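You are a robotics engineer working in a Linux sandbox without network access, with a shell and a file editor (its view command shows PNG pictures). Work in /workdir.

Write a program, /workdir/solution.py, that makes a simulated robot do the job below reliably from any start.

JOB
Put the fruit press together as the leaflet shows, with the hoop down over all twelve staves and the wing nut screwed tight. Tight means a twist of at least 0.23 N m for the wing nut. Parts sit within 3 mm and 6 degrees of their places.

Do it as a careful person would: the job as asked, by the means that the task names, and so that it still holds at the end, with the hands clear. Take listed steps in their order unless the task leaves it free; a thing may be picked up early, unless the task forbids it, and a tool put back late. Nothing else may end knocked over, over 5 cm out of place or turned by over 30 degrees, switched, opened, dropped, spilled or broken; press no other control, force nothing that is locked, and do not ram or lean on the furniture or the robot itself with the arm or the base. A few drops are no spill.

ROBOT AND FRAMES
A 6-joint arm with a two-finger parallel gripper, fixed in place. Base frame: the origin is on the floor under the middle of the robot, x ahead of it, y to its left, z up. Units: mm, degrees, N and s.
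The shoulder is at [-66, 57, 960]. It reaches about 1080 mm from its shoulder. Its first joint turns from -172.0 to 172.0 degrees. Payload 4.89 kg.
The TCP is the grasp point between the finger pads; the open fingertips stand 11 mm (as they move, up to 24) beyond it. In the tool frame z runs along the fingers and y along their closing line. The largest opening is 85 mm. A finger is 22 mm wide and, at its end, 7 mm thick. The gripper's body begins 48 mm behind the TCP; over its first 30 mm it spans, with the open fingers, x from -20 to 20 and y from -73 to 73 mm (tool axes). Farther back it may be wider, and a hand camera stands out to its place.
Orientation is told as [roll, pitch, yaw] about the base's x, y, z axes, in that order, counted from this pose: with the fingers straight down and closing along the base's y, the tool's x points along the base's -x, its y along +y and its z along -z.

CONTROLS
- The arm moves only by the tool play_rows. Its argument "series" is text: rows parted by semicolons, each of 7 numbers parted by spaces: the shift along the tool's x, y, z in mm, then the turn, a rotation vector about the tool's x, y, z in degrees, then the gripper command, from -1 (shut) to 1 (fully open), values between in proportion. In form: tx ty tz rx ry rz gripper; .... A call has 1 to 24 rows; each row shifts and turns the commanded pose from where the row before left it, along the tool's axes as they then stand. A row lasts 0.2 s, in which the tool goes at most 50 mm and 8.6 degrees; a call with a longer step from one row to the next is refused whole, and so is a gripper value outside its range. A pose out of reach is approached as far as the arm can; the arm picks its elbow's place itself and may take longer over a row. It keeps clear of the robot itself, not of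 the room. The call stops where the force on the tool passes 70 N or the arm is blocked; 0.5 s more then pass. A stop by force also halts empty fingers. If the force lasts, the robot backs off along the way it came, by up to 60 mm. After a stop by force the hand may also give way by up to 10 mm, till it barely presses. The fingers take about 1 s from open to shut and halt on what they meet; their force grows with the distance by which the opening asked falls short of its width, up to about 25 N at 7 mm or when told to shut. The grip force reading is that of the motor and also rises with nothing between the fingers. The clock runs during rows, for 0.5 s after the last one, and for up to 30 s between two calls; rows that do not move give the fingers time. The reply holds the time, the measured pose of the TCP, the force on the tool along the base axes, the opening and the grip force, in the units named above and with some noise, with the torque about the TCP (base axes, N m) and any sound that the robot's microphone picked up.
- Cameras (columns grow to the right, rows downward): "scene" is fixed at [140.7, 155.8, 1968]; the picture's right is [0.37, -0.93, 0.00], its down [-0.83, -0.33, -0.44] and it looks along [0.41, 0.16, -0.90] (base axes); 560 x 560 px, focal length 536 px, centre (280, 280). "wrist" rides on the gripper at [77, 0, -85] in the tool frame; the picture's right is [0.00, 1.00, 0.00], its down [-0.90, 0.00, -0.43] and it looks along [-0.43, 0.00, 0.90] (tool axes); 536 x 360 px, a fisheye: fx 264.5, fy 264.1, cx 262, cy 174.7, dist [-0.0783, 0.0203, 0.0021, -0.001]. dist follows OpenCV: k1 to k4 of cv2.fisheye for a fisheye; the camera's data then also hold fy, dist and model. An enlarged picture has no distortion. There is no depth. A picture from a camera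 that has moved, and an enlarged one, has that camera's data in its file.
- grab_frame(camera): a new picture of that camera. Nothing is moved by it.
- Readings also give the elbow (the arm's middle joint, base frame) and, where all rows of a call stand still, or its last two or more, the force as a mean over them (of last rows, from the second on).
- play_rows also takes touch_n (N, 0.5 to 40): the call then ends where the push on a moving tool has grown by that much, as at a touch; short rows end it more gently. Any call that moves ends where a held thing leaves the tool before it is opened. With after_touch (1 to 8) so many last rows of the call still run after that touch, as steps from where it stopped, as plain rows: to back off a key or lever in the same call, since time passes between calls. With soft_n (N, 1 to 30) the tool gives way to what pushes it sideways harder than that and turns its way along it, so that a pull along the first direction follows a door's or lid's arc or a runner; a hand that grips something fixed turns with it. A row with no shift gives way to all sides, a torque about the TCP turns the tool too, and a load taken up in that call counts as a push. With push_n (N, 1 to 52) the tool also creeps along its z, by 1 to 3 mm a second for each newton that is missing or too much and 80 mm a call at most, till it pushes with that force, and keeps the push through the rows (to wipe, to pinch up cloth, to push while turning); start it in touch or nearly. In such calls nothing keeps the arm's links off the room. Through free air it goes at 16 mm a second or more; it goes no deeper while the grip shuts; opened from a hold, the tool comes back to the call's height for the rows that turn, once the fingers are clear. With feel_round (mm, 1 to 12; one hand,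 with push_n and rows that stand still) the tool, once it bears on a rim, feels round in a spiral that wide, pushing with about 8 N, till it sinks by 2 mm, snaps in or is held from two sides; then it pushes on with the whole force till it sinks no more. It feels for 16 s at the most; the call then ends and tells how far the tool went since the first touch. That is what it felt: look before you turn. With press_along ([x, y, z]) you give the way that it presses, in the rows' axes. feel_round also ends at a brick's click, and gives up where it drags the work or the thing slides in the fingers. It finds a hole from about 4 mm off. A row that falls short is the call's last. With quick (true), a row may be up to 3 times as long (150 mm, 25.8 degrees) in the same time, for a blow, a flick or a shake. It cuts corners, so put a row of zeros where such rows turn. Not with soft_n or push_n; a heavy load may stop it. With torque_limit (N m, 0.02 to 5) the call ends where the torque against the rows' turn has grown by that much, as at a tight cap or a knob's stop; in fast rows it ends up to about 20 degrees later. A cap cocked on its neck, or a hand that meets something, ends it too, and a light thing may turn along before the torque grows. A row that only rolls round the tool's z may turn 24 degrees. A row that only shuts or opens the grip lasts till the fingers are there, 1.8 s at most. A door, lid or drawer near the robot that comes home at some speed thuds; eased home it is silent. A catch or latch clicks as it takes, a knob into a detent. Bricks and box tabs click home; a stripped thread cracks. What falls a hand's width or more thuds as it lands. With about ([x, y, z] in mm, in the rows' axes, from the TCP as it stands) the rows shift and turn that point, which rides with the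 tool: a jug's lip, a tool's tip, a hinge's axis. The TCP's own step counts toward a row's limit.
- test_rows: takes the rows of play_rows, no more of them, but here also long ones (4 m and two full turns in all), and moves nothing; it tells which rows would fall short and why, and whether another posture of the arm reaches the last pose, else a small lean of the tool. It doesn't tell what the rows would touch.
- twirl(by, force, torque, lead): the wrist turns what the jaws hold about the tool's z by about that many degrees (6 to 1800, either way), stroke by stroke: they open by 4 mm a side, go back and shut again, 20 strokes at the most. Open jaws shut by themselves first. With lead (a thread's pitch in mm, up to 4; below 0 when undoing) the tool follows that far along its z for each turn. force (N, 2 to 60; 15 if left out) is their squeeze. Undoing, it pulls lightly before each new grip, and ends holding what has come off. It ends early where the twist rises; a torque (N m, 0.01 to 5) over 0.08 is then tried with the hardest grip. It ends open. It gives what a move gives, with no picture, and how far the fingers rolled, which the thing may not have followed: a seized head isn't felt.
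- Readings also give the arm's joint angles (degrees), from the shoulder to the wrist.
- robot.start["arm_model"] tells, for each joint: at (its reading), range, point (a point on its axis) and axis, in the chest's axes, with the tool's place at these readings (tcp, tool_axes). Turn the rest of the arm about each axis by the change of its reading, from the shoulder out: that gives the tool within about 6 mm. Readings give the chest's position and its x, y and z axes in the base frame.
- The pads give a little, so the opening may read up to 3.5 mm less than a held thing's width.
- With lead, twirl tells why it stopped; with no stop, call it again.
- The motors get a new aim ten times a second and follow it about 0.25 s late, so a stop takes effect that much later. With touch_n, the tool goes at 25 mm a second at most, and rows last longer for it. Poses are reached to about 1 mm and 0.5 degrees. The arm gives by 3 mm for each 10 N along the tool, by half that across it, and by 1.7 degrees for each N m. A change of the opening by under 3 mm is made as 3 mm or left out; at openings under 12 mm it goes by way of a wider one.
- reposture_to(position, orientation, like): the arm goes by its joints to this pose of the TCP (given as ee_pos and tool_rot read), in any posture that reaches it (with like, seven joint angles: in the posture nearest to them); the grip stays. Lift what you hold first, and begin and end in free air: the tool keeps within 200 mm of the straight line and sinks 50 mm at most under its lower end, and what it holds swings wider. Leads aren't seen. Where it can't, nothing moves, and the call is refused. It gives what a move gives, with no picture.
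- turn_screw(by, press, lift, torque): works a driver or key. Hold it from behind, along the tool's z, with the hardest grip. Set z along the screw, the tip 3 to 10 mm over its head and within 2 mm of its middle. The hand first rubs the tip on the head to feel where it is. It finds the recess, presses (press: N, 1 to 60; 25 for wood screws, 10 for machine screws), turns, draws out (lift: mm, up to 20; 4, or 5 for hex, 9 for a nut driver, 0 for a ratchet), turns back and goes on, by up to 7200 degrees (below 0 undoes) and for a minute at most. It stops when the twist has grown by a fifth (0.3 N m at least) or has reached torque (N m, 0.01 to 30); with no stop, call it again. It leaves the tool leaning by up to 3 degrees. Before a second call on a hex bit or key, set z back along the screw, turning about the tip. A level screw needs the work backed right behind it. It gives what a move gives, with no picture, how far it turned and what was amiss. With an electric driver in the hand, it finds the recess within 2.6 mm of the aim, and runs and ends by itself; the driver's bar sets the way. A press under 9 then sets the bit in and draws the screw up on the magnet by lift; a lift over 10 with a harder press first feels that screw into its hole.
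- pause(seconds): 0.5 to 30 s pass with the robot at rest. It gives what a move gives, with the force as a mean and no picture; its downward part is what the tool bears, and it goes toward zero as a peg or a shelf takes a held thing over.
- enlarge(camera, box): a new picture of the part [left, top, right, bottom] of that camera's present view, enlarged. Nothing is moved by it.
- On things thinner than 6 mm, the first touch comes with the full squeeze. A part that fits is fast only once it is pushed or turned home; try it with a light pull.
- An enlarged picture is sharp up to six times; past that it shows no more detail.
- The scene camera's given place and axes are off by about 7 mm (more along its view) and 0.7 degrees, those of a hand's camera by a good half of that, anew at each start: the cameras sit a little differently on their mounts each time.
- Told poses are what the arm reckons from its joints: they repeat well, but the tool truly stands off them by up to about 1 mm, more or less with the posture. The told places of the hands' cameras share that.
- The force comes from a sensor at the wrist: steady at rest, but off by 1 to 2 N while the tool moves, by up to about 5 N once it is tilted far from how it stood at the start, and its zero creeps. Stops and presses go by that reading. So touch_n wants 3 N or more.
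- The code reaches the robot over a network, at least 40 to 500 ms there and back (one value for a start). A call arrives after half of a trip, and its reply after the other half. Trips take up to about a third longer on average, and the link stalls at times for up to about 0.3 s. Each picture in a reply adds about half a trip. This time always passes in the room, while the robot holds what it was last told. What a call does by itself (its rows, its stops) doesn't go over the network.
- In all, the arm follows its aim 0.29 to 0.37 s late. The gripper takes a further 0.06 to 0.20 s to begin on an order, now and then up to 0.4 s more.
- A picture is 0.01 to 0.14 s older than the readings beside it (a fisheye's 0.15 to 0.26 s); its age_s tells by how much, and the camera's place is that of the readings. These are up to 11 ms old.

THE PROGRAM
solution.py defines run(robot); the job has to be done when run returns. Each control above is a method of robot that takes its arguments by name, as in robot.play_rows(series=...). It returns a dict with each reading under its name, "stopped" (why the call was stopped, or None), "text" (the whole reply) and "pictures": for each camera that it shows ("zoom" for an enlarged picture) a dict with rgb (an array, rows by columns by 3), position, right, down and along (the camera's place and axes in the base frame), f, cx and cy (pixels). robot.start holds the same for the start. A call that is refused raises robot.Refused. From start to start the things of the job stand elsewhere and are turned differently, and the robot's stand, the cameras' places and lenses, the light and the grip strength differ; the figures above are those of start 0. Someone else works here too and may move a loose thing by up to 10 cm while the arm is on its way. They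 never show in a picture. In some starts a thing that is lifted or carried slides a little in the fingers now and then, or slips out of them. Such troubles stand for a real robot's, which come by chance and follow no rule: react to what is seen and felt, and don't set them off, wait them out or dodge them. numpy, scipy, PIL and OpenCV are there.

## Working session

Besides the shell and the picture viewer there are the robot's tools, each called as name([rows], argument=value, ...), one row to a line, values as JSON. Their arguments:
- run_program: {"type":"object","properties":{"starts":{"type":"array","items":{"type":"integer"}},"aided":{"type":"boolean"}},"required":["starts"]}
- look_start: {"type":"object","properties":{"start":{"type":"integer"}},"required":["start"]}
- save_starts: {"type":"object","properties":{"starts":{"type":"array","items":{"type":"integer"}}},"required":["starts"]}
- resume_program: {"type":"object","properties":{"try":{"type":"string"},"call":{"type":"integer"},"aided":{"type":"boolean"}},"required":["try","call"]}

Start 0 reads:
time: 0.0
ee_pos: [126.9, 472.6, 1201.5]
tool_rot: [0.0, 0.1, 0.1]
force: [0.0, 0.0, 0.0]
moment: [0.0, 0.0, 0.0]
gripper_width: 85.3
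gripper_force: 0.2
joint angles: [65.6, -3.9, 0.0, 85.2, 81.2, 89.9, 65.5]
elbow: [42.0, -24.0, 1384.2]
chest position: [-0.1, -0.0, 959.9]
chest axes: [[1.0, 0.0, 0.0], [0.0, 1.0, 0.0], [0.0, 0.0, 1.0]]
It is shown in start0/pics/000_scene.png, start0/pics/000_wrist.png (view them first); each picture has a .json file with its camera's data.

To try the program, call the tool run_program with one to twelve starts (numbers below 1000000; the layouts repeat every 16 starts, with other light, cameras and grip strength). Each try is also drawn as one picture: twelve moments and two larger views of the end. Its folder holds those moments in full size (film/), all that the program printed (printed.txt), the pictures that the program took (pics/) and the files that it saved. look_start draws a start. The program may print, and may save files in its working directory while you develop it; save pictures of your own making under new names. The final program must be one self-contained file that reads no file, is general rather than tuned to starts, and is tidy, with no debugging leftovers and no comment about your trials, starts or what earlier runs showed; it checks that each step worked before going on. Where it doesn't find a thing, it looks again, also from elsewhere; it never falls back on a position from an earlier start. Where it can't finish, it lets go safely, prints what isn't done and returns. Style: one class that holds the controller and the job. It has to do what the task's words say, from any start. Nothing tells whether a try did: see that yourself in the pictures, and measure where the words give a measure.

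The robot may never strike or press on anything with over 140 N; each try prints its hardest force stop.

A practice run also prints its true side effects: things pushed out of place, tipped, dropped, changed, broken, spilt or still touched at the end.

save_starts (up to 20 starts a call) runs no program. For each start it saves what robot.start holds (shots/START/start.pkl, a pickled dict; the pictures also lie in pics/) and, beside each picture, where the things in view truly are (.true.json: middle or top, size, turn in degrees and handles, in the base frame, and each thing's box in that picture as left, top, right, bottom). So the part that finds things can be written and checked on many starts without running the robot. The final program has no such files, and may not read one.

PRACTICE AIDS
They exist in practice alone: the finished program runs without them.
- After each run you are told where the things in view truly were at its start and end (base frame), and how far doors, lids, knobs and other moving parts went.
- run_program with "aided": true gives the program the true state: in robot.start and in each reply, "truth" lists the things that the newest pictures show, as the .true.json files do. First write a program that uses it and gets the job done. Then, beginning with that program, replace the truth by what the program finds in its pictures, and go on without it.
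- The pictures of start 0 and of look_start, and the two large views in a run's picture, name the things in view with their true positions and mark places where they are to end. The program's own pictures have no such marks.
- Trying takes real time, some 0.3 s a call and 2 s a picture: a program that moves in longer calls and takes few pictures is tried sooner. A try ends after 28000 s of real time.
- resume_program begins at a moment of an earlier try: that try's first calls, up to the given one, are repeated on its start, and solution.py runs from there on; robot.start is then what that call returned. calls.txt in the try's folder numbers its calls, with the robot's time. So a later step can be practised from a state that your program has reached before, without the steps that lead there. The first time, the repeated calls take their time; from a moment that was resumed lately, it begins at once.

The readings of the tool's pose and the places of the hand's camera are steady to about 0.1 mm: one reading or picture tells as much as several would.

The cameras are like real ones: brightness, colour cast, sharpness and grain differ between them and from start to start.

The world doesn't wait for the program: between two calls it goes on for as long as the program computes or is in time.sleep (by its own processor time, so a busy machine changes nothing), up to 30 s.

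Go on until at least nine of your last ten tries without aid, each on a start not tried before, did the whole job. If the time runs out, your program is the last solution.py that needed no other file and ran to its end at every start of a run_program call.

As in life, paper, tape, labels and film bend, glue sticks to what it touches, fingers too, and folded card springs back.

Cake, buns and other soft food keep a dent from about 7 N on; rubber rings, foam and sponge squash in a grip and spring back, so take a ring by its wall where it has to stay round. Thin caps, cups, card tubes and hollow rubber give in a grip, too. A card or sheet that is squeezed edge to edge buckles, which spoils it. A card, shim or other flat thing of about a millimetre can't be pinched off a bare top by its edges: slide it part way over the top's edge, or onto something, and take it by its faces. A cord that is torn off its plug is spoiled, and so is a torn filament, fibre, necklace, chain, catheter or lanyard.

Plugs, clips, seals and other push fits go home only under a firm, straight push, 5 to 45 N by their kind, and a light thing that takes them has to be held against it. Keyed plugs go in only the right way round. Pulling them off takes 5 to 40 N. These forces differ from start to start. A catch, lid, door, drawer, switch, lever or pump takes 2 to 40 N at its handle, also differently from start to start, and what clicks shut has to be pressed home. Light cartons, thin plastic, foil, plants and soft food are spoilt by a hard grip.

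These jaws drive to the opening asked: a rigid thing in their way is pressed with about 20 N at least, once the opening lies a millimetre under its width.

```bash
cd /workdir && ls -laR . | head -50 && cat start0/pics/*.json; nproc; free -g; python3 -c "import cv2, scipy, numpy, sys; print(cv2.__version__, scipy.__version__, numpy.__version__, sys.version)"; pip list 2>/dev/null
```

```text
.:
total 16
drwxr-xr-x  4 agent agent 4096 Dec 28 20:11 .
drwxr-xr-x 22 root  root  4096 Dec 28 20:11 ..
drwxr-xr-x  2 agent agent 4096 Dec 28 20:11 pics
drwxr-xr-x  3 agent agent 4096 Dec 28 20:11 start0

./pics:
total 8
drwxr-xr-x 2 agent agent 4096 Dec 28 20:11 .
drwxr-xr-x 4 agent agent 4096 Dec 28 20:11 ..

./start0:
total 12
drwxr-xr-x 3 agent agent 4096 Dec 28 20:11 .
drwxr-xr-x 4 agent agent 4096 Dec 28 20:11 ..
drwxr-xr-x 2 agent agent 4096 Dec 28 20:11 pics

./start0/pics:
total 812
drwxr-xr-x 2 agent agent   4096 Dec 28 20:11 .
drwxr-xr-x 3 agent agent   4096 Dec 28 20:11 ..
-rw-r--r-- 1 agent agent    194 Jan  1  1970 000_scene.json
-rw-r--r-- 1 agent agent 514360 Jan  1  1970 000_scene.png
-rw-r--r-- 1 agent agent    269 Jan  1  1970 000_wrist.json
-rw-r--r-- 1 agent agent 297077 Jan  1  1970 000_wrist.png
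{"position": [140.7, 155.8, 1968.0], "right": [0.3671, -0.9302, 0.0], "down": [-0.8337, -0.329, -0.4435], "along": [0.4125, 0.1628, -0.8963], "f": 535.5, "cx": 280.0, "cy": 280.0, "age_s": 0.04}{"position": [50.3, 472.9, 1285.6], "right": [-0.0013, 1.0, -0.0011], "down": [0.9028, 0.0017, 0.4301], "along": [0.4301, -0.0004, -0.9028], "f": 264.5, "cx": 262.0, "cy": 174.7, "fy": 264.1, "dist": [-0.0783, 0.0203, 0.0021, -0.001], "model": "fisheye", "age_s": 0.24}2
               total        used        free      shared  buff/cache   available
Mem:               3           0           3           0           0           3
Swap:              0           0           0
4.12.0 1.16.1 2.3.5 3.13.15 (main, Aug  5 2026, 12:25:43) [GCC 15.3.0]
```

View /workdir/start0/pics/000_scene.png

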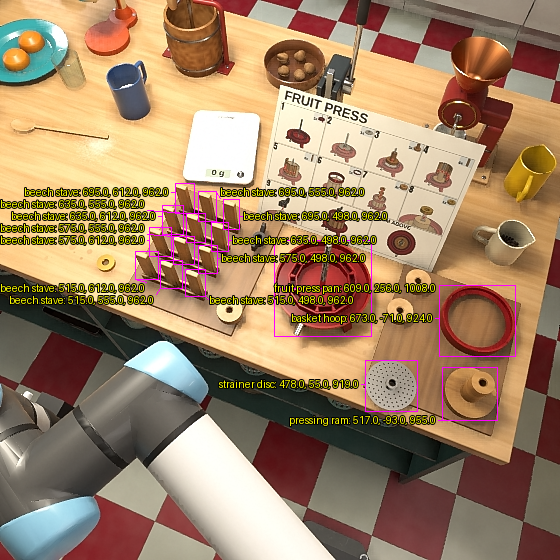

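View /workdir/start0/pics/000_wrist.png

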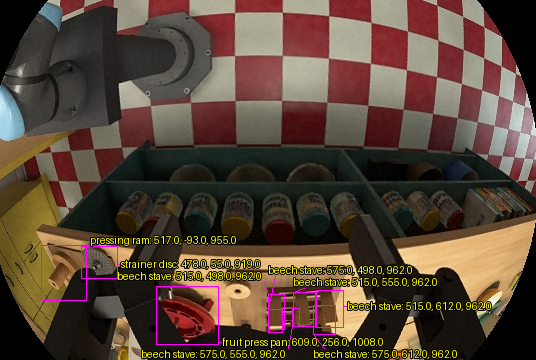

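save_starts(starts=[0,1,2,3,4,5,6,7,8,9,10,11,12,13,14,15])

```text
shots/0: start.pkl, pics/000_scene.true.json, pics/000_wrist.true.json
shots/1: start.pkl, pics/000_scene.true.json, pics/000_wrist.true.json
shots/2: start.pkl, pics/000_scene.true.json, pics/000_wrist.true.json
shots/3: start.pkl, pics/000_scene.true.json, pics/000_wrist.true.json
shots/4: start.pkl, pics/000_scene.true.json, pics/000_wrist.true.json
shots/5: start.pkl, pics/000_scene.true.json, pics/000_wrist.true.json
shots/6: start.pkl, pics/000_scene.true.json, pics/000_wrist.true.json
shots/7: start.pkl, pics/000_scene.true.json, pics/000_wrist.true.json
shots/8: start.pkl, pics/000_scene.true.json, pics/000_wrist.true.json
shots/9: start.pkl, pics/000_scene.true.json, pics/000_wrist.true.json
shots/10: start.pkl, pics/000_scene.true.json, pics/000_wrist.true.json
shots/11: start.pkl, pics/000_scene.true.json, pics/000_wrist.true.json
shots/12: start.pkl, pics/000_scene.true.json, pics/000_wrist.true.json
shots/13: start.pkl, pics/000_scene.true.json, pics/000_wrist.true.json
shots/14: start.pkl, pics/000_scene.true.json, pics/000_wrist.true.json
shots/15: start.pkl, pics/000_scene.true.json, pics/000_wrist.true.json
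```

```bash
cd /workdir && ls -R shots/0 && cat shots/0/pics/000_scene.true.json && python3 -c "
import pickle
d=pickle.load(open('shots/0/start.pkl','rb'))
for k,v in d.items():
    if k=='pictures':
        for c,p in v.items():
            print(c,{a:(b if a!='rgb' else b.shape) for a,b in p.items()})
    else: print(k,v)
"
```

```text
shots/0:
pics
start.pkl

shots/0/pics:
000_scene.json
000_scene.png
000_scene.true.json
000_wrist.json
000_wrist.png
000_wrist.true.json
{"time_s": 0.0, "things": [{"name": "fruit press pan", "centre": [609.0, 256.0, 1008.0], "size": [204.0, 230.0, 217.0], "yaw": -96.0, "tilt": 0, "foot_top_z": [900.0, 1117.0], "box": [274, 240, 371, 336]}, {"name": "beech stave", "centre": [515.0, 612.0, 962.0], "size": [26.0, 10.0, 105.0], "yaw": -90.0, "tilt": 0, "foot_top_z": [910.0, 1015.0], "box": [135, 251, 158, 279]}, {"name": "beech stave", "centre": [515.0, 555.0, 962.0], "size": [26.0, 10.0, 105.0], "yaw": -90.0, "tilt": 0, "foot_top_z": [910.0, 1015.0], "box": [160, 260, 182, 288]}, {"name": "beech stave", "centre": [515.0, 498.0, 962.0], "size": [26.0, 10.0, 105.0], "yaw": -90.0, "tilt": 0, "foot_top_z": [910.0, 1015.0], "box": [185, 269, 205, 296]}, {"name": "beech stave", "centre": [575.0, 612.0, 962.0], "size": [26.0, 10.0, 105.0], "yaw": -90.0, "tilt": 0, "foot_top_z": [910.0, 1015.0], "box": [149, 227, 171, 256]}, {"name": "beech stave", "centre": [575.0, 555.0, 962.0], "size": [26.0, 10.0, 105.0], "yaw": -90.0, "tilt": 0, "foot_top_z": [910.0, 1015.0], "box": [173, 236, 194, 264]}, {"name": "beech stave", "centre": [575.0, 498.0, 962.0], "size": [26.0, 10.0, 105.0], "yaw": -90.0, "tilt": 0, "foot_top_z": [910.0, 1015.0], "box": [198, 245, 217, 273]}, {"name": "beech stave", "centre": [635.0, 612.0, 962.0], "size": [26.0, 10.0, 105.0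], "yaw": -90.0, "tilt": 0, "foot_top_z": [910.0, 1015.0], "box": [162, 205, 183, 234]}, {"name": "beech stave", "centre": [635.0, 555.0, 962.0], "size": [26.0, 10.0, 105.0], "yaw": -90.0, "tilt": 0, "foot_top_z": [910.0, 1015.0], "box": [186, 213, 205, 242]}, {"name": "beech stave", "centre": [635.0, 498.0, 962.0], "size": [26.0, 10.0, 105.0], "yaw": -90.0, "tilt": 0, "foot_top_z": [910.0, 1015.0], "box": [211, 222, 228, 251]}, {"name": "beech stave", "centre": [695.0, 612.0, 962.0], "size": [26.0, 10.0, 105.0], "yaw": -90.0, "tilt": 0, "foot_top_z": [910.0, 1015.0], "box": [175, 183, 194, 213]}, {"name": "beech stave", "centre": [695.0, 555.0, 962.0], "size": [26.0, 10.0, 105.0], "yaw": -90.0, "tilt": 0, "foot_top_z": [910.0, 1015.0], "box": [198, 191, 216, 221]}, {"name": "beech stave", "centre": [695.0, 498.0, 962.0], "size": [26.0, 10.0, 105.0], "yaw": -90.0, "tilt": 0, "foot_top_z": [910.0, 1015.0], "box": [223, 199, 239, 229]}, {"name": "strainer disc", "centre": [478.0, 55.0, 919.0], "size": [102.0, 102.0, 19.0], "yaw": -85.0, "tilt": 0, "foot_top_z": [910.0, 929.0], "box": [365, 360, 417, 411]}, {"name": "pressing ram", "centre": [517.0, -93.0, 955.0], "size": [100.0, 100.0, 90.0], "yaw": -90.0, "tilt": 0, "foot_top_z": [910.0, 1000.0], "box": [442, 367, 497, 420]}, {"name": "basket hoop", "centre": [673.0, -71.0, 924.0], "size": [148.0, 148.0, 28.0], "yaw": -90.0, "tilt": 0, "foot_top_z": [910.0, 938.0], "box": [439, 285, 515, 356]}]}stopped None
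text time: 0.0
ee_pos: [126.9, 472.6, 1201.5]
tool_rot: [0.0, 0.1, 0.1]
force: [0.0, 0.0, 0.0]
moment: [0.0, 0.0, 0.0]
gripper_width: 85.3
gripper_force: 0.2
joint angles: [65.6, -3.9, 0.0, 85.2, 81.2, 89.9, 65.5]
elbow: [42.0, -24.0, 1384.2]
chest position: [-0.1, -0.0, 959.9]
chest axes: [[1.0, 0.0, 0.0], [0.0, 1.0, 0.0], [0.0, 0.0, 1.0]]
time 0.0
ee_pos [126.9, 472.6, 1201.5]
tool_rot [0.0, 0.1, 0.1]
force [0.0, 0.0, 0.0]
moment [0.0, 0.0, 0.0]
gripper_width 85.3
gripper_force 0.2
joint angles [65.6, -3.9, 0.0, 85.2, 81.2, 89.9, 65.5]
elbow [42.0, -24.0, 1384.2]
chest position [-0.1, -0.0, 959.9]
chest axes [[1.0, 0.0, 0.0], [0.0, 1.0, 0.0], [0.0, 0.0, 1.0]]
scene {'position': array([ 140.7,  155.8, 1968. ]), 'right': array([ 0.3671, -0.9302,  0.    ]), 'down': array([-0.8337, -0.329 , -0.4435]), 'along': array([ 0.4125,  0.1628, -0.8963]), 'f': 535.5, 'cx': 280.0, 'cy': 280.0, 'age_s': 0.04, 'rgb': (560, 560, 3)}
wrist {'position': array([  50.3,  472.9, 1285.6]), 'right': array([-0.0013,  1.    , -0.0011]), 'down': array([0.9028, 0.0017, 0.4301]), 'along': array([ 4.301e-01, -4.000e-04, -9.028e-01]), 'f': 264.5, 'cx': 262.0, 'cy': 174.7, 'fy': 264.1, 'dist': array([-0.0783,  0.0203,  0.0021, -0.001 ]), 'model': 'fisheye', 'age_s': 0.24, 'rgb': (360, 536, 3)}
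arm_model {'at': [65.62, -3.94, 0.0, 85.17, 81.19, 89.94, 65.5], 'range': [[-170.0, 170.0], [-95.0, 112.0], [0.0, 0.0], [2.0, 164.0], [-66.0, 273.0], [-170.0, 170.0], [-175.0, 175.0]], 'point': [[60.0, 0.0, 0.0], [-65.7, 57.0, 0.0], [-65.7, 57.0, 0.0], [41.6, -23.7, 424.0], [201.5, 329.2, 483.7], [85.8, 381.6, 483.7], [127.0, 472.7, 383.7]], 'axis': [[0.0, 0.0, 1.0], [-0.9108, 0.4128, 0.0], [0.0, 0.0, 0.0], [-0.9108, 0.4128, 0.0], [0.9108, -0.4128, 0.0], [-0.4128, -0.9108, 0.0007], [-0.0012, -0.0003, -1.0]], 'slides': [False, False, False, False, False, False, False], 'tcp': [126.8, 472.6, 241.6], 'tool_axes': [[-1.0, -0.002, 0.0012], [-0.002, 1.0, -0.0003], [-0.0012, -0.0003, -1.0]]}
```

```bash
cd /workdir && mkdir -p work && python3 -c "
import pickle, numpy as np
from PIL import Image
for g in range(4):
    im=Image.new('RGB',(1120,1120))
    for i in range(4):
        d=pickle.load(open(f'shots/{g*4+i}/start.pkl','rb'))
        im.paste(Image.fromarray(d['pictures']['scene']['rgb']),((i%2)*560,(i//2)*560))
        print(g*4+i,d['ee_pos'],d['tool_rot'],d['pictures']['scene']['position'],d['pictures']['scene']['rgb'].shape, d.get('chest_position'))
    im.save(f'work/m{g}.png')
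"
```

```text
0 [126.9, 472.6, 1201.5] [0.0, 0.1, 0.1] [ 140.7  155.8 1968. ] (560, 560, 3) None
1 [416.2, 227.8, 1271.3] [0.1, -0.1, 0.0] [ 182.8  523.  2260.7] (560, 560, 3) None
2 [431.0, 198.3, 1259.1] [0.1, 0.0, 0.0] [-230.6 1127.1 1876.1] (560, 560, 3) None
3 [473.6, -17.8, 1276.1] [0.0, 0.0, 0.1] [8.0000e-01 9.3490e+02 2.1196e+03] (560, 560, 3) None
4 [433.5, -23.0, 1228.6] [0.0, 0.0, 0.0] [ 140.5  399.7 1993.1] (560, 560, 3) None
5 [478.4, 291.8, 1194.1] [0.0, 0.0, 0.0] [ -74.8  978.9 2148.1] (560, 560, 3) None
6 [473.6, -9.0, 1230.2] [0.1, 0.0, 0.0] [ 225.9  473.9 2012.4] (560, 560, 3) None
7 [262.6, 404.3, 1216.6] [0.0, 0.0, 0.0] [-251.4 1255.9 2193.4] (560, 560, 3) None
8 [467.2, 37.6, 1274.1] [0.0, 0.0, 0.0] [  64.9  973.6 2045.6] (560, 560, 3) None
9 [126.1, 452.4, 1198.9] [0.0, 0.0, 0.0] [ 209.   403.7 1998.2] (560, 560, 3) None
10 [210.2, 425.2, 1252.0] [0.0, 0.0, 0.0] [ 172.5  258.9 1991.5] (560, 560, 3) None
11 [316.9, 224.4, 1278.2] [-0.1, 0.0, 0.0] [ 211.5  598.9 1924.4] (560, 560, 3) None
12 [496.0, 43.9, 1259.8] [0.0, 0.0, 0.0] [ 247.3  364.2 1958.6] (560, 560, 3) None
13 [196.1, 514.8, 1186.0] [0.0, 0.0, 0.0] [-450.5 1004.  1595.5] (560, 560, 3) None
14 [446.1, 36.2, 1248.3] [0.0, -0.1, 0.1] [ 203.8  434.  1979.3] (560, 560, 3) None
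15 [211.3, 424.8, 1219.4] [0.1, -0.1, 0.1] [ 167.   311.3 1994.5] (560, 560, 3) None
```

View /workdir/work/m0.png

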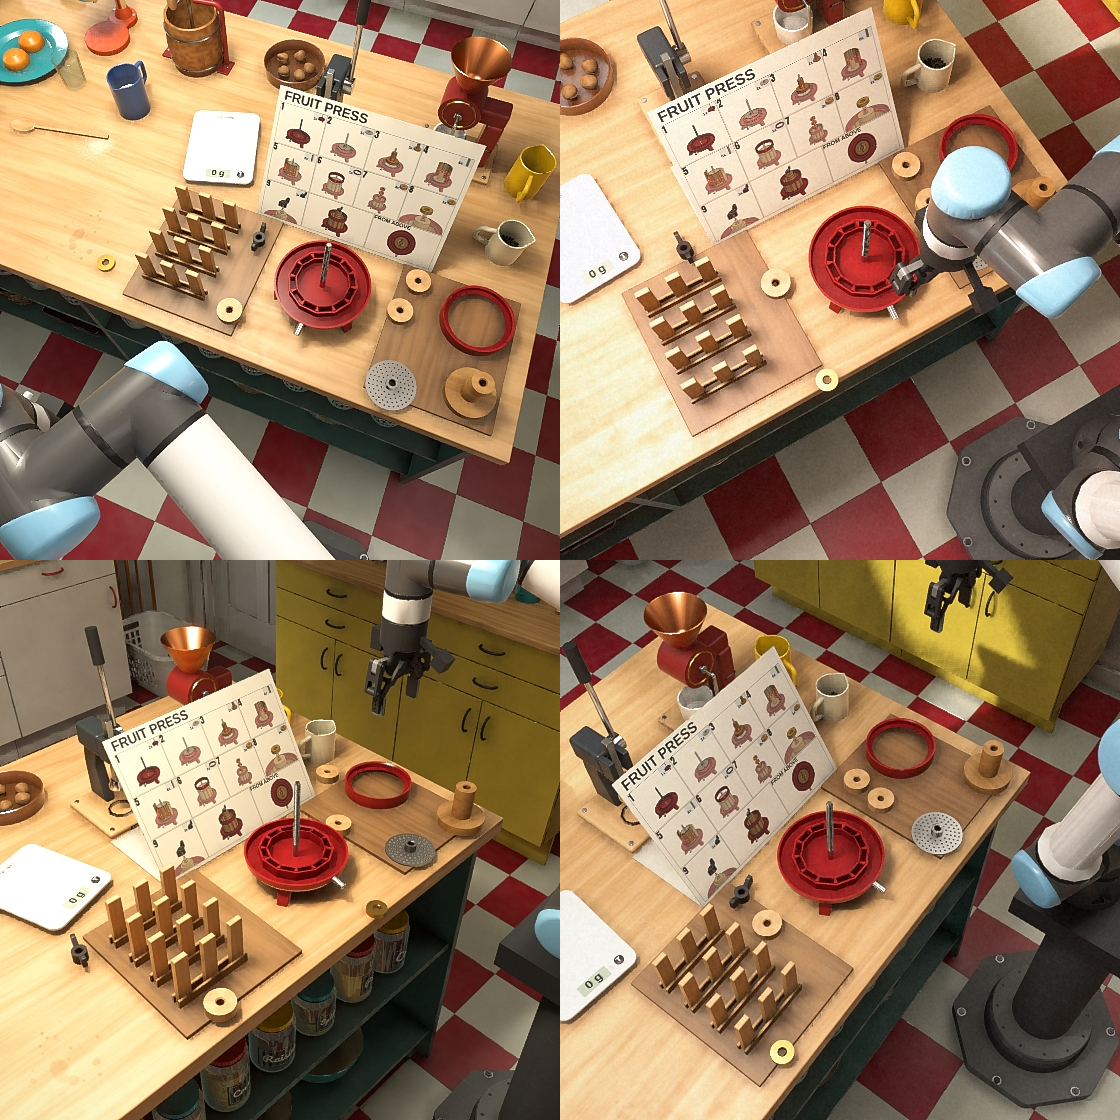

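View /workdir/work/m1.png

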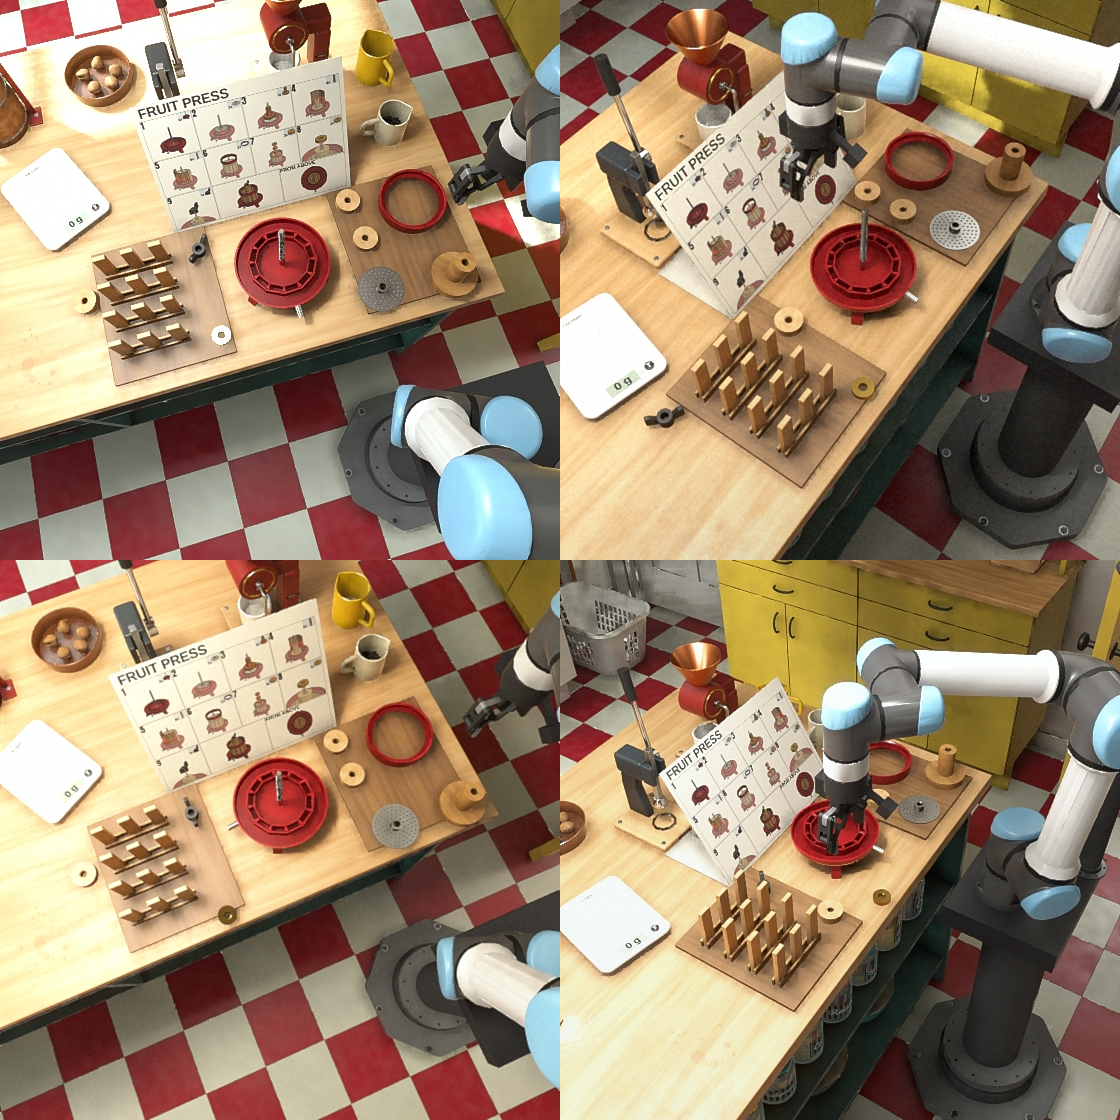

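View /workdir/work/m2.png

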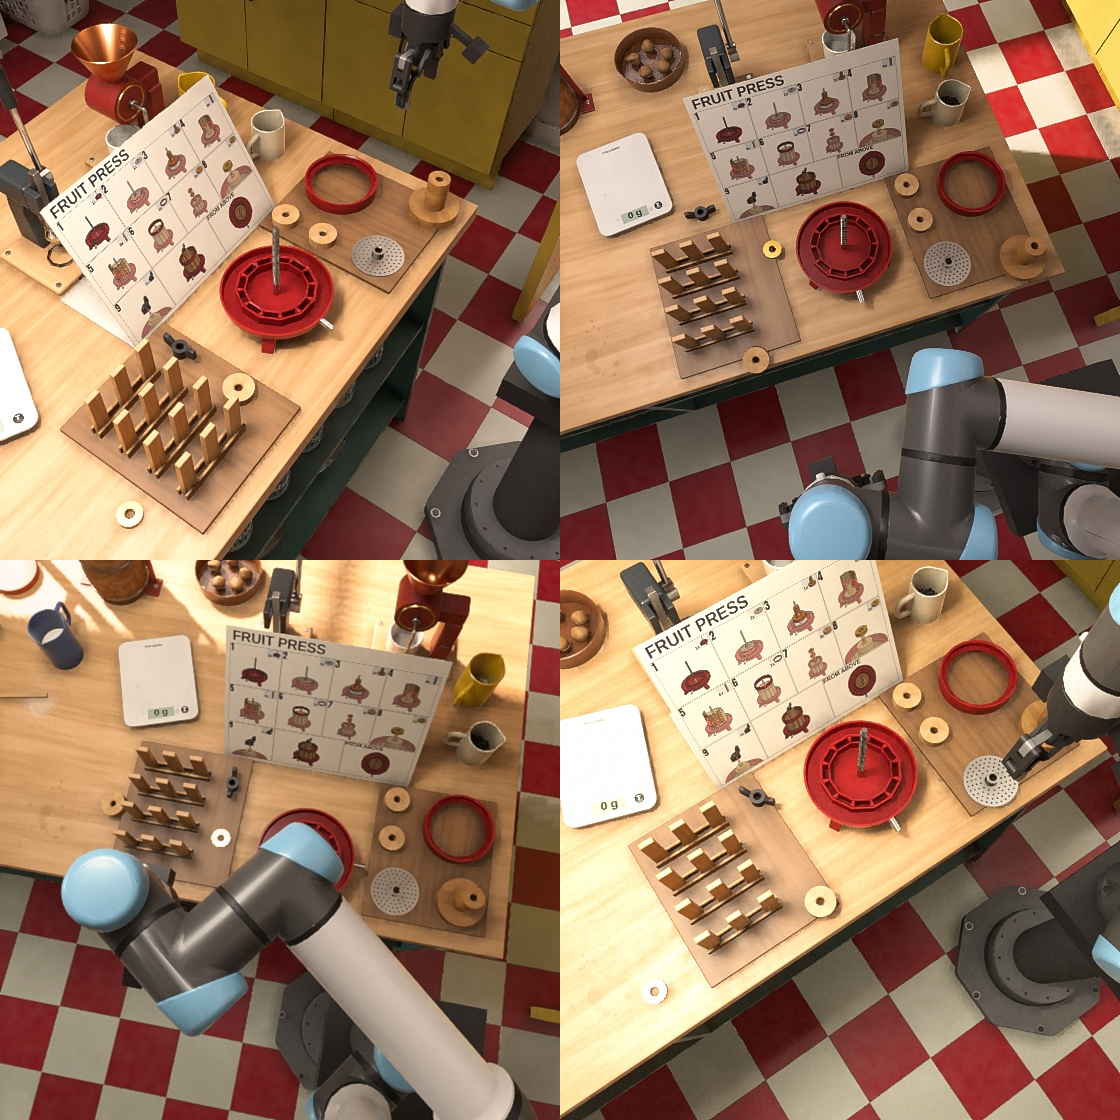

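View /workdir/work/m3.png

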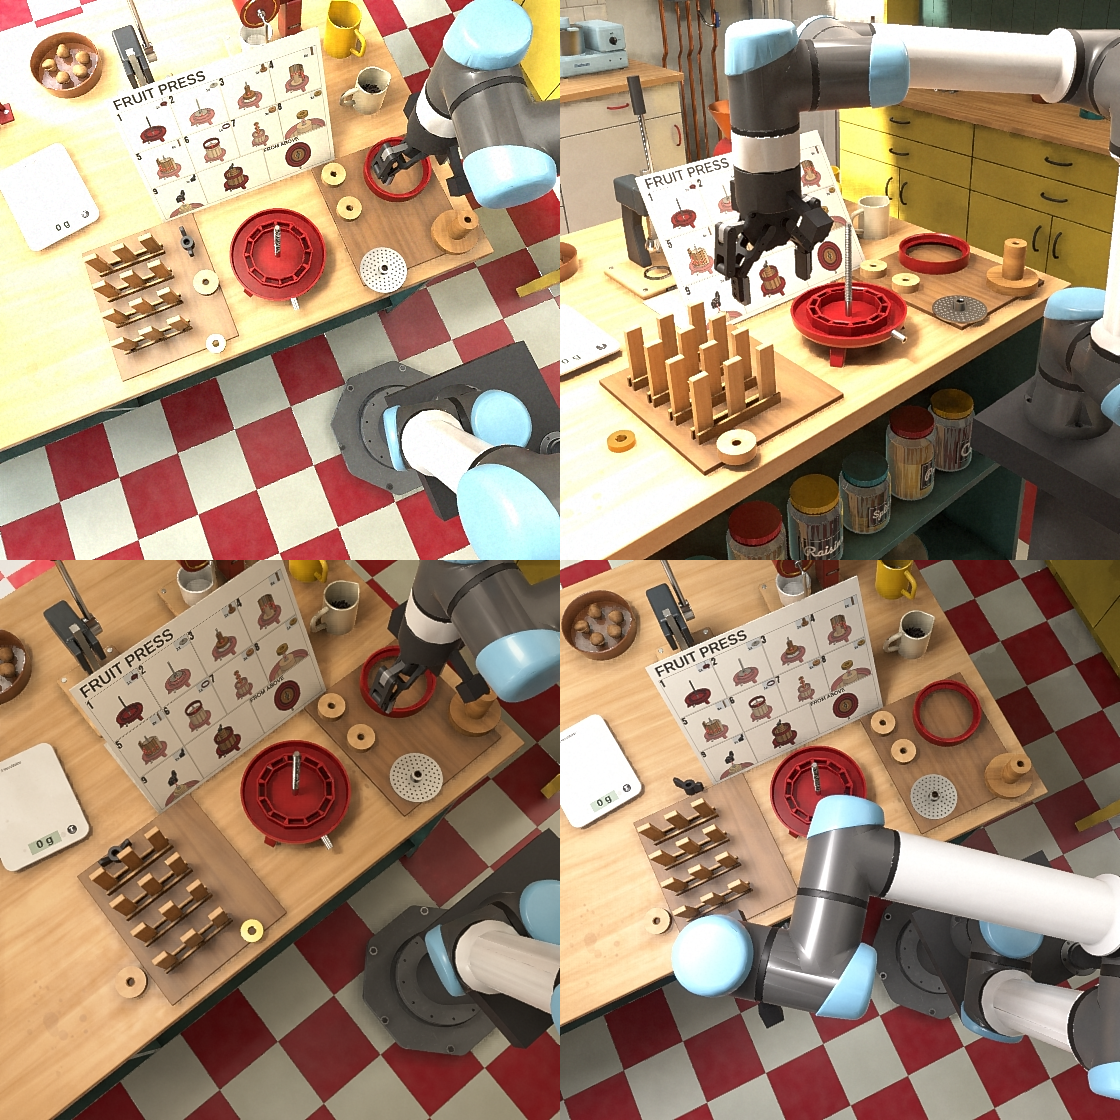

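```bash
cd /workdir && python3 -c "
import json
for s in range(16):
    t=json.load(open(f'shots/{s}/pics/000_scene.true.json'))['things']
    print('---',s)
    st=[x for x in t if x['name']=='beech stave']
    for x in t:
        if x['name']!='beech stave': print('  ',x['name'],x['centre'],x['size'],x['yaw'],x['foot_top_z'])
    print('  ',len(st),[(int(x['centre'][0]),int(x['centre'][1])) for x in st], set(x['yaw'] for x in st), st[0]['size'], st[0]['foot_top_z'])
"
```

```text
--- 0
   fruit press pan [609.0, 256.0, 1008.0] [204.0, 230.0, 217.0] -96.0 [900.0, 1117.0]
   strainer disc [478.0, 55.0, 919.0] [102.0, 102.0, 19.0] -85.0 [910.0, 929.0]
   pressing ram [517.0, -93.0, 955.0] [100.0, 100.0, 90.0] -90.0 [910.0, 1000.0]
   basket hoop [673.0, -71.0, 924.0] [148.0, 148.0, 28.0] -90.0 [910.0, 938.0]
   12 [(515, 612), (515, 555), (515, 498), (575, 612), (575, 555), (575, 498), (635, 612), (635, 555), (635, 498), (695, 612), (695, 555), (695, 498)] {-90.0} [26.0, 10.0, 105.0] [910.0, 1015.0]
--- 1
   fruit press pan [570.0, 238.0, 1008.0] [204.0, 230.0, 217.0] -93.0 [900.0, 1117.0]
   strainer disc [517.0, 43.0, 919.0] [102.0, 102.0, 19.0] -90.0 [910.0, 929.0]
   pressing ram [526.0, -102.0, 955.0] [100.0, 100.0, 90.0] 77.0 [910.0, 1000.0]
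   basket hoop [673.0, -71.0, 924.0] [148.0, 148.0, 28.0] -90.0 [910.0, 938.0]
   12 [(515, 612), (515, 555), (515, 498), (575, 612), (575, 555), (575, 498), (635, 612), (635, 555), (635, 498), (695, 612), (695, 555), (695, 498)] {-90.0} [26.0, 10.0, 105.0] [910.0, 1015.0]
--- 2
   fruit press pan [505.0, 350.0, 1008.0] [204.0, 230.0, 217.0] -90.0 [900.0, 1117.0]
   strainer disc [390.0, 145.0, 919.0] [102.0, 102.0, 19.0] 28.0 [910.0, 929.0]
   pressing ram [375.0, -8.0, 955.0] [100.0, 100.0, 90.0] 76.0 [910.0, 1000.0]
   basket hoop [573.0, 29.0, 924.0] [148.0, 148.0, 28.0] -90.0 [910.0, 938.0]
   12 [(415, 712), (415, 655), (415, 598), (475, 712), (475, 655), (475, 598), (535, 712), (535, 655), (535, 598), (595, 712), (595, 655), (595, 598)] {-90.0} [26.0, 10.0, 105.0] [910.0, 1015.0]
--- 3
   fruit press pan [455.0, 350.0, 1008.0] [204.0, 230.0, 217.0] -90.0 [900.0, 1117.0]
   strainer disc [343.0, 162.0, 919.0] [102.0, 102.0, 19.0] -157.0 [910.0, 929.0]
   pressing ram [338.0, -25.0, 955.0] [100.0, 100.0, 90.0] -19.0 [910.0, 1000.0]
   basket hoop [523.0, 29.0, 924.0] [148.0, 148.0, 28.0] -90.0 [910.0, 938.0]
   12 [(365, 712), (365, 655), (365, 598), (425, 712), (425, 655), (425, 598), (485, 712), (485, 655), (485, 598), (545, 712), (545, 655), (545, 598)] {-90.0} [26.0, 10.0, 105.0] [910.0, 1015.0]
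--- 4
   fruit press pan [494.0, 303.0, 1008.0] [204.0, 230.0, 217.0] -87.0 [900.0, 1117.0]
   strainer disc [400.0, 111.0, 919.0] [102.0, 102.0, 19.0] -161.0 [910.0, 929.0]
   pressing ram [384.0, -47.0, 955.0] [100.0, 100.0, 90.0] -141.0 [910.0, 1000.0]
   basket hoop [573.0, -21.0, 924.0] [148.0, 148.0, 28.0] -90.0 [910.0, 938.0]
   12 [(415, 662), (415, 605), (415, 548), (475, 662), (475, 605), (475, 548), (535, 662), (535, 605), (535, 548), (595, 662), (595, 605), (595, 548)] {-90.0} [26.0, 10.0, 105.0] [910.0, 1015.0]
--- 5
   fruit press pan [395.0, 246.0, 1008.0] [204.0, 230.0, 217.0] -92.0 [900.0, 1117.0]
   strainer disc [318.0, 40.0, 919.0] [102.0, 102.0, 19.0] -89.0 [910.0, 929.0]
   pressing ram [296.0, -147.0, 955.0] [100.0, 100.0, 90.0] 116.0 [910.0, 1000.0]
   basket hoop [475.0, -73.0, 924.0] [148.0, 148.0, 28.0] -89.0 [910.0, 938.0]
   12 [(311, 609), (312, 552), (312, 495), (371, 609), (372, 552), (372, 495), (431, 610), (432, 553), (432, 496), (491, 610), (492, 553), (492, 496)] {-90.0, -89.0} [26.0, 10.0, 105.0] [910.0, 1015.0]
--- 6
   fruit press pan [572.0, 354.0, 1008.0] [204.0, 230.0, 217.0] -176.0 [900.0, 1117.0]
   strainer disc [434.0, 128.0, 919.0] [102.0, 102.0, 19.0] -88.0 [910.0, 929.0]
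   pressing ram [421.0, -26.0, 955.0] [100.0, 100.0, 90.0] 11.0 [910.0, 1000.0]
   basket hoop [623.0, 29.0, 924.0] [148.0, 148.0, 28.0] -90.0 [910.0, 938.0]
   12 [(465, 712), (465, 655), (465, 598), (525, 712), (525, 655), (525, 598), (585, 712), (585, 655), (585, 598), (645, 712), (645, 655), (645, 598)] {-90.0} [26.0, 10.0, 105.0] [910.0, 1015.0]
--- 7
   fruit press pan [417.0, 181.0, 1008.0] [204.0, 230.0, 217.0] -86.0 [900.0, 1117.0]
   strainer disc [315.0, -24.0, 919.0] [102.0, 102.0, 19.0] -90.0 [910.0, 929.0]
   pressing ram [316.0, -166.0, 955.0] [100.0, 100.0, 90.0] -20.0 [910.0, 1000.0]
   basket hoop [473.0, -121.0, 924.0] [148.0, 148.0, 28.0] -90.0 [910.0, 938.0]
   12 [(315, 562), (315, 505), (315, 448), (375, 562), (375, 505), (375, 448), (435, 562), (435, 505), (435, 448), (495, 562), (495, 505), (495, 448)] {-90.0} [26.0, 10.0, 105.0] [910.0, 1015.0]
--- 8
   fruit press pan [549.0, 296.0, 1008.0] [204.0, 230.0, 217.0] -94.0 [900.0, 1117.0]
   strainer disc [467.0, 93.0, 919.0] [102.0, 102.0, 19.0] -90.0 [910.0, 929.0]
   pressing ram [437.0, -73.0, 955.0] [100.0, 100.0, 90.0] 137.0 [910.0, 1000.0]
   basket hoop [623.0, -21.0, 924.0] [148.0, 148.0, 28.0] -90.0 [910.0, 938.0]
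   12 [(465, 662), (465, 605), (465, 548), (525, 662), (525, 605), (525, 548), (585, 662), (585, 605), (585, 548), (645, 662), (645, 605), (645, 548)] {-90.0} [26.0, 10.0, 105.0] [910.0, 1015.0]
--- 9
   fruit press pan [546.0, 300.0, 1008.0] [204.0, 230.0, 217.0] -90.0 [900.0, 1117.0]
   strainer disc [464.0, 94.0, 919.0] [102.0, 102.0, 19.0] -90.0 [910.0, 929.0]
   pressing ram [425.0, -63.0, 955.0] [100.0, 100.0, 90.0] 78.0 [910.0, 1000.0]
   basket hoop [621.0, -19.0, 924.0] [148.0, 148.0, 28.0] -90.0 [910.0, 938.0]
   12 [(458, 663), (458, 606), (459, 549), (518, 663), (518, 606), (519, 549), (578, 664), (578, 607), (579, 550), (638, 664), (638, 607), (639, 550)] {-90.0} [26.0, 10.0, 105.0] [910.0, 1015.0]
--- 10
   fruit press pan [400.0, 232.0, 1008.0] [204.0, 230.0, 217.0] 0.0 [900.0, 1117.0]
   strainer disc [367.0, 43.0, 919.0] [102.0, 102.0, 19.0] -90.0 [910.0, 929.0]
   pressing ram [367.0, -93.0, 955.0] [100.0, 100.0, 90.0] -90.0 [910.0, 1000.0]
   basket hoop [523.0, -71.0, 924.0] [148.0, 148.0, 28.0] -90.0 [910.0, 938.0]
   12 [(365, 612), (365, 555), (365, 498), (425, 612), (425, 555), (425, 498), (485, 612), (485, 555), (485, 498), (545, 612), (545, 555), (545, 498)] {-90.0} [26.0, 10.0, 105.0] [910.0, 1015.0]
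--- 11
   fruit press pan [514.0, 338.0, 1008.0] [204.0, 230.0, 217.0] -91.0 [900.0, 1117.0]
   strainer disc [390.0, 135.0, 919.0] [102.0, 102.0, 19.0] -168.0 [910.0, 929.0]
   pressing ram [419.0, -19.0, 955.0] [100.0, 100.0, 90.0] -7.0 [910.0, 1000.0]
   basket hoop [573.0, 29.0, 924.0] [148.0, 148.0, 28.0] -90.0 [910.0, 938.0]
   12 [(415, 712), (415, 655), (415, 598), (475, 712), (475, 655), (475, 598), (535, 712), (535, 655), (535, 598), (595, 712), (595, 655), (595, 598)] {-90.0} [26.0, 10.0, 105.0] [910.0, 1015.0]
--- 12
   fruit press pan [520.0, 257.0, 1008.0] [204.0, 230.0, 217.0] -93.0 [900.0, 1117.0]
   strainer disc [422.0, 52.0, 919.0] [102.0, 102.0, 19.0] -19.0 [910.0, 929.0]
   pressing ram [440.0, -128.0, 955.0] [100.0, 100.0, 90.0] -13.0 [910.0, 1000.0]
   basket hoop [623.0, -71.0, 924.0] [148.0, 148.0, 28.0] -90.0 [910.0, 938.0]
   12 [(465, 612), (465, 555), (465, 498), (525, 612), (525, 555), (525, 498), (585, 612), (585, 555), (585, 498), (645, 612), (645, 555), (645, 498)] {-90.0} [26.0, 10.0, 105.0] [910.0, 1015.0]
--- 13
   fruit press pan [374.0, 210.0, 1008.0] [204.0, 230.0, 217.0] -86.0 [900.0, 1117.0]
   strainer disc [297.0, 11.0, 919.0] [102.0, 102.0, 19.0] 19.0 [910.0, 929.0]
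   pressing ram [290.0, -142.0, 955.0] [100.0, 100.0, 90.0] -134.0 [910.0, 1000.0]
   basket hoop [473.0, -121.0, 924.0] [148.0, 148.0, 28.0] -90.0 [910.0, 938.0]
   12 [(315, 562), (315, 505), (315, 448), (375, 562), (375, 505), (375, 448), (435, 562), (435, 505), (435, 448), (495, 562), (495, 505), (495, 448)] {-90.0} [26.0, 10.0, 105.0] [910.0, 1015.0]
--- 14
   fruit press pan [498.0, 187.0, 1008.0] [204.0, 230.0, 217.0] -97.0 [900.0, 1117.0]
   strainer disc [398.0, -25.0, 919.0] [102.0, 102.0, 19.0] -145.0 [910.0, 929.0]
   pressing ram [429.0, -204.0, 955.0] [100.0, 100.0, 90.0] -174.0 [910.0, 1000.0]
   basket hoop [574.0, -129.0, 924.0] [148.0, 148.0, 28.0] -89.0 [910.0, 938.0]
   12 [(402, 551), (403, 494), (404, 437), (462, 552), (463, 495), (464, 438), (522, 554), (523, 497), (524, 440), (582, 555), (583, 498), (584, 441)] {-89.0} [26.0, 10.0, 105.0] [910.0, 1015.0]
--- 15
   fruit press pan [464.0, 215.0, 1008.0] [204.0, 230.0, 217.0] -90.0 [900.0, 1117.0]
   strainer disc [368.0, -12.0, 919.0] [102.0, 102.0, 19.0] -89.0 [910.0, 929.0]
   pressing ram [337.0, -178.0, 955.0] [100.0, 100.0, 90.0] -112.0 [910.0, 1000.0]
   basket hoop [525.0, -124.0, 924.0] [148.0, 148.0, 28.0] -89.0 [910.0, 938.0]
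   12 [(358, 557), (359, 500), (360, 443), (418, 558), (419, 501), (420, 444), (478, 559), (479, 502), (480, 445), (538, 560), (539, 503), (540, 446)] {-89.0} [26.0, 10.0, 105.0] [910.0, 1015.0]
```

```bash
cd /workdir && cat > solution.py <<'EOF'
import numpy as np
def run(robot):
    print(robot.start.get('truth'))
    r=robot.enlarge(camera='scene', box=[70,0,350,280])
    print(r['text'])
    print({k:(v if k!='rgb' else v.shape) for k,v in r['pictures']['zoom'].items()})
    for y in (50,110,170):
        for x in (90,160,230,280):
            r=robot.enlarge(camera='scene', box=[x,y-30,x+90,y+60])
    r=robot.enlarge(camera='scene', box=[240,170,360,290])
    r=robot.enlarge(camera='scene', box=[160,200,240,280])
    r=robot.enlarge(camera='scene', box=[320,100,460,240])
EOF
```

```text
(no output)
```

run_program(starts=[11], aided=true)

```text
start 11: the program ran to its end; ended at 2 s after 16 calls; force stops 0; side effects: none; picture: runs/002_start11/film.png
truly, at the start (base frame, mm): fruit press pan middle [514.0, 338.0, 1008.0], turned -91.0 degrees; beech stave middle [415.0, 712.0, 962.0], turned -90.0 degrees; beech stave middle [415.0, 655.0, 962.0], turned -90.0 degrees; beech stave middle [415.0, 598.0, 962.0], turned -90.0 degrees; beech stave middle [475.0, 712.0, 962.0], turned -90.0 degrees; beech stave middle [475.0, 655.0, 962.0], turned -90.0 degrees; beech stave middle [475.0, 598.0, 962.0], turned -90.0 degrees; beech stave middle [535.0, 712.0, 962.0], turned -90.0 degrees; beech stave middle [535.0, 655.0, 962.0], turned -90.0 degrees; beech stave middle [535.0, 598.0, 962.0], turned -90.0 degrees; beech stave middle [595.0, 712.0, 962.0], turned -90.0 degrees; beech stave middle [595.0, 655.0, 962.0], turned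 -90.0 degrees; beech stave middle [595.0, 598.0, 962.0], turned -90.0 degrees; strainer disc middle [390.0, 135.0, 919.0], turned -168.0 degrees; pressing ram middle [419.0, -19.0, 955.0], turned -7.0 degrees; basket hoop middle [573.0, 29.0, 924.0], turned -90.0 degrees
truly, at the end (base frame, mm): fruit press pan middle [514.0, 338.0, 1008.0], turned -91.0 degrees; beech stave middle [415.0, 712.0, 962.0], turned -90.0 degrees; beech stave middle [415.0, 655.0, 962.0], turned -90.0 degrees; beech stave middle [415.0, 598.0, 962.0], turned -90.0 degrees; beech stave middle [475.0, 712.0, 962.0], turned -90.0 degrees; beech stave middle [475.0, 655.0, 962.0], turned -90.0 degrees; beech stave middle [475.0, 598.0, 962.0], turned -90.0 degrees; beech stave middle [535.0, 712.0, 962.0], turned -90.0 degrees; beech stave middle [535.0, 655.0, 962.0], turned -90.0 degrees; beech stave middle [535.0, 598.0, 962.0], turned -90.0 degrees; beech stave middle [595.0, 712.0, 962.0], turned -90.0 degrees; beech stave middle [595.0, 655.0, 962.0], turned -90.0 degrees; beech stave middle [595.0, 598.0, 962.0], turned -90.0 degrees; strainer disc middle [390.0, 135.0, 919.0], turned -168.0 degrees; pressing ram middle [419.0, -19.0, 955.0], turned -7.0 degrees; basket hoop middle [573.0, 29.0, 924.0], turned -90.0 degrees
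91.0, 'tilt': 0, 'foot_top_z': [900.0, 1117.0]}, {'name': 'beech stave', 'centre': [415.0, 712.0, 962.0], 'size': [26.0, 10.0, 105.0], 'yaw': -90.0, 'tilt': 0, 'foot_top_z': [910.0, 1015.0]}, {'name': 'beech stave', 'centre': [415.0, 655.0, 962.0], 'size': [26.0, 10.0, 105.0], 'yaw': -90.0, 'tilt': 0, 'foot_top_z': [910.0, 1015.0]}, {'name': 'beech stave', 'centre': [415.0, 598.0, 962.0], 'size': [26.0, 10.0, 105.0], 'yaw': -90.0, 'tilt': 0, 'foot_top_z': [910.0, 1015.0]}, {'name': 'beech stave', 'centre': [475.0, 712.0, 962.0], 'size': [26.0, 10.0, 105.0], 'yaw': -90.0, 'tilt': 0, 'foot_top_z': [910.0, 1015.0]}, {'name': 'beech stave', 'centre': [475.0, 655.0, 962.0], 'size': [26.0, 10.0, 105.0], 'yaw': -90.0, 'tilt': 0, 'foot_top_z': [910.0, 1015.0]}, {'name': 'beech stave', 'centre': [475.0, 598.0, 962.0], 'size': [26.0, 10.0, 105.0], 'yaw': -90.0, 'tilt': 0, 'foot_top_z': [910.0, 1015.0]}, {'name': 'beech stave', 'centre': [535.0, 712.0, 962.0], 'size': [26.0, 10.0, 105.0], 'yaw': -90.0, 'tilt': 0, 'foot_top_z': [910.0, 1015.0]}, {'name': 'beech stave', 'centre': [535.0, 655.0, 962.0], 'size': [26.0, 10.0, 105.0], 'yaw': -90.0, 'tilt': 0, 'foot_top_z': [910.0, 1015.0]}, {'name': 'beech stave', 'centre': [535.0, 598.0, 962.0], 'size': [26.0, 10.0, 105.0], 'yaw': -90.0, 'tilt': 0, 'foot_top_z': [910.0, 1015.0]}, {'name': 'beech stave', 'centre': [595.0, 712.0, 962.0], 'size': [26.0, 10.0, 105.0], 'yaw': -90.0, 'tilt': 0, 'foot_top_z': [910.0, 1015.0]}, {'name': 'beech stave', 'centre': [595.0, 655.0, 962.0], 'size': [26.0, 10.0, 105.0], 'yaw': -90.0, 'tilt': 0, 'foot_top_z': [910.0, 1015.0]}, {'name': 'beech stave', 'centre': [595.0, 598.0, 962.0], 'size': [26.0, 10.0, 105.0], 'yaw': -90.0, 'tilt': 0, 'foot_top_z': [910.0, 1015.0]}, {'name': 'strainer disc', 'centre':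 [390.0, 135.0, 919.0], 'size': [102.0, 102.0, 19.0], 'yaw': -168.0, 'tilt': 0, 'foot_top_z': [910.0, 929.0]}, {'name': 'pressing ram', 'centre': [419.0, -19.0, 955.0], 'size': [100.0, 100.0, 90.0], 'yaw': -7.0, 'tilt': 0, 'foot_top_z': [910.0, 1000.0]}, {'name': 'basket hoop', 'centre': [573.0, 29.0, 924.0], 'size': [148.0, 148.0, 28.0], 'yaw': -90.0, 'tilt': 0, 'foot_top_z': [910.0, 938.0]}]
2.00 times; it has an f, cx and cy of its own
{'position': array([ 211.5,  598.9, 1924.4]), 'right': array([-0.5584, -0.8296,  0.    ]), 'down': array([-0.7925,  0.5335, -0.2956]), 'along': array([ 0.2452, -0.1651, -0.9553]), 'f': 1160.3, 'cx': 420.0, 'cy': 560.0, 'age_s': 0.041, 'rgb': (560, 560, 3)}
```

```bash
cd /workdir && ls -R runs/002_start11 | head -80; cat runs/002_start11/calls.txt; python3 -c "
from PIL import Image
import glob
fs=sorted(glob.glob('runs/002_start11/pics/*zoom*.png'))
print(fs)
for g in range(3):
    im=Image.new('RGB',(560*4,560))
    for i in range(4):
        im.paste(Image.open(fs[1+g*4+i]),(i*560,0))
    im.save(f'work/l{g}.png')
"
```

```text
runs/002_start11:
calls.txt
film
film.png
pics
printed.txt
solution.py

runs/002_start11/film:
00_0s.png
01_0s.png
02_0s.png
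03_0s.png
04_0s.png
05_0s.png
06_2s.png
07_2s.png
08_2s.png
09_2s.png
10_2s.png
11_2s.png

runs/002_start11/pics:
000_scene.json
000_scene.png
000_wrist.json
000_wrist.png
001_zoom.json
001_zoom.png
002_zoom.json
002_zoom.png
003_zoom.json
003_zoom.png
004_zoom.json
004_zoom.png
005_zoom.json
005_zoom.png
006_zoom.json
006_zoom.png
007_zoom.json
007_zoom.png
008_zoom.json
008_zoom.png
009_zoom.json
009_zoom.png
010_zoom.json
010_zoom.png
011_zoom.json
011_zoom.png
012_zoom.json
012_zoom.png
013_zoom.json
013_zoom.png
014_zoom.json
014_zoom.png
015_zoom.json
015_zoom.png
016_zoom.json
016_zoom.png
1 0.1 s enlarge
2 0.1 s enlarge
3 0.2 s enlarge
4 0.4 s enlarge
5 0.5 s enlarge
6 0.6 s enlarge
7 0.7 s enlarge
8 0.8 s enlarge
9 0.9 s enlarge
10 1.0 s enlarge
11 1.2 s enlarge
12 1.3 s enlarge
13 1.4 s enlarge
14 1.5 s enlarge
15 1.6 s enlarge
16 1.8 s enlarge
['runs/002_start11/pics/001_zoom.png', 'runs/002_start11/pics/002_zoom.png', 'runs/002_start11/pics/003_zoom.png', 'runs/002_start11/pics/004_zoom.png', 'runs/002_start11/pics/005_zoom.png', 'runs/002_start11/pics/006_zoom.png', 'runs/002_start11/pics/007_zoom.png', 'runs/002_start11/pics/008_zoom.png', 'runs/002_start11/pics/009_zoom.png', 'runs/002_start11/pics/010_zoom.png', 'runs/002_start11/pics/011_zoom.png', 'runs/002_start11/pics/012_zoom.png', 'runs/002_start11/pics/013_zoom.png', 'runs/002_start11/pics/014_zoom.png', 'runs/002_start11/pics/015_zoom.png', 'runs/002_start11/pics/016_zoom.png']
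```

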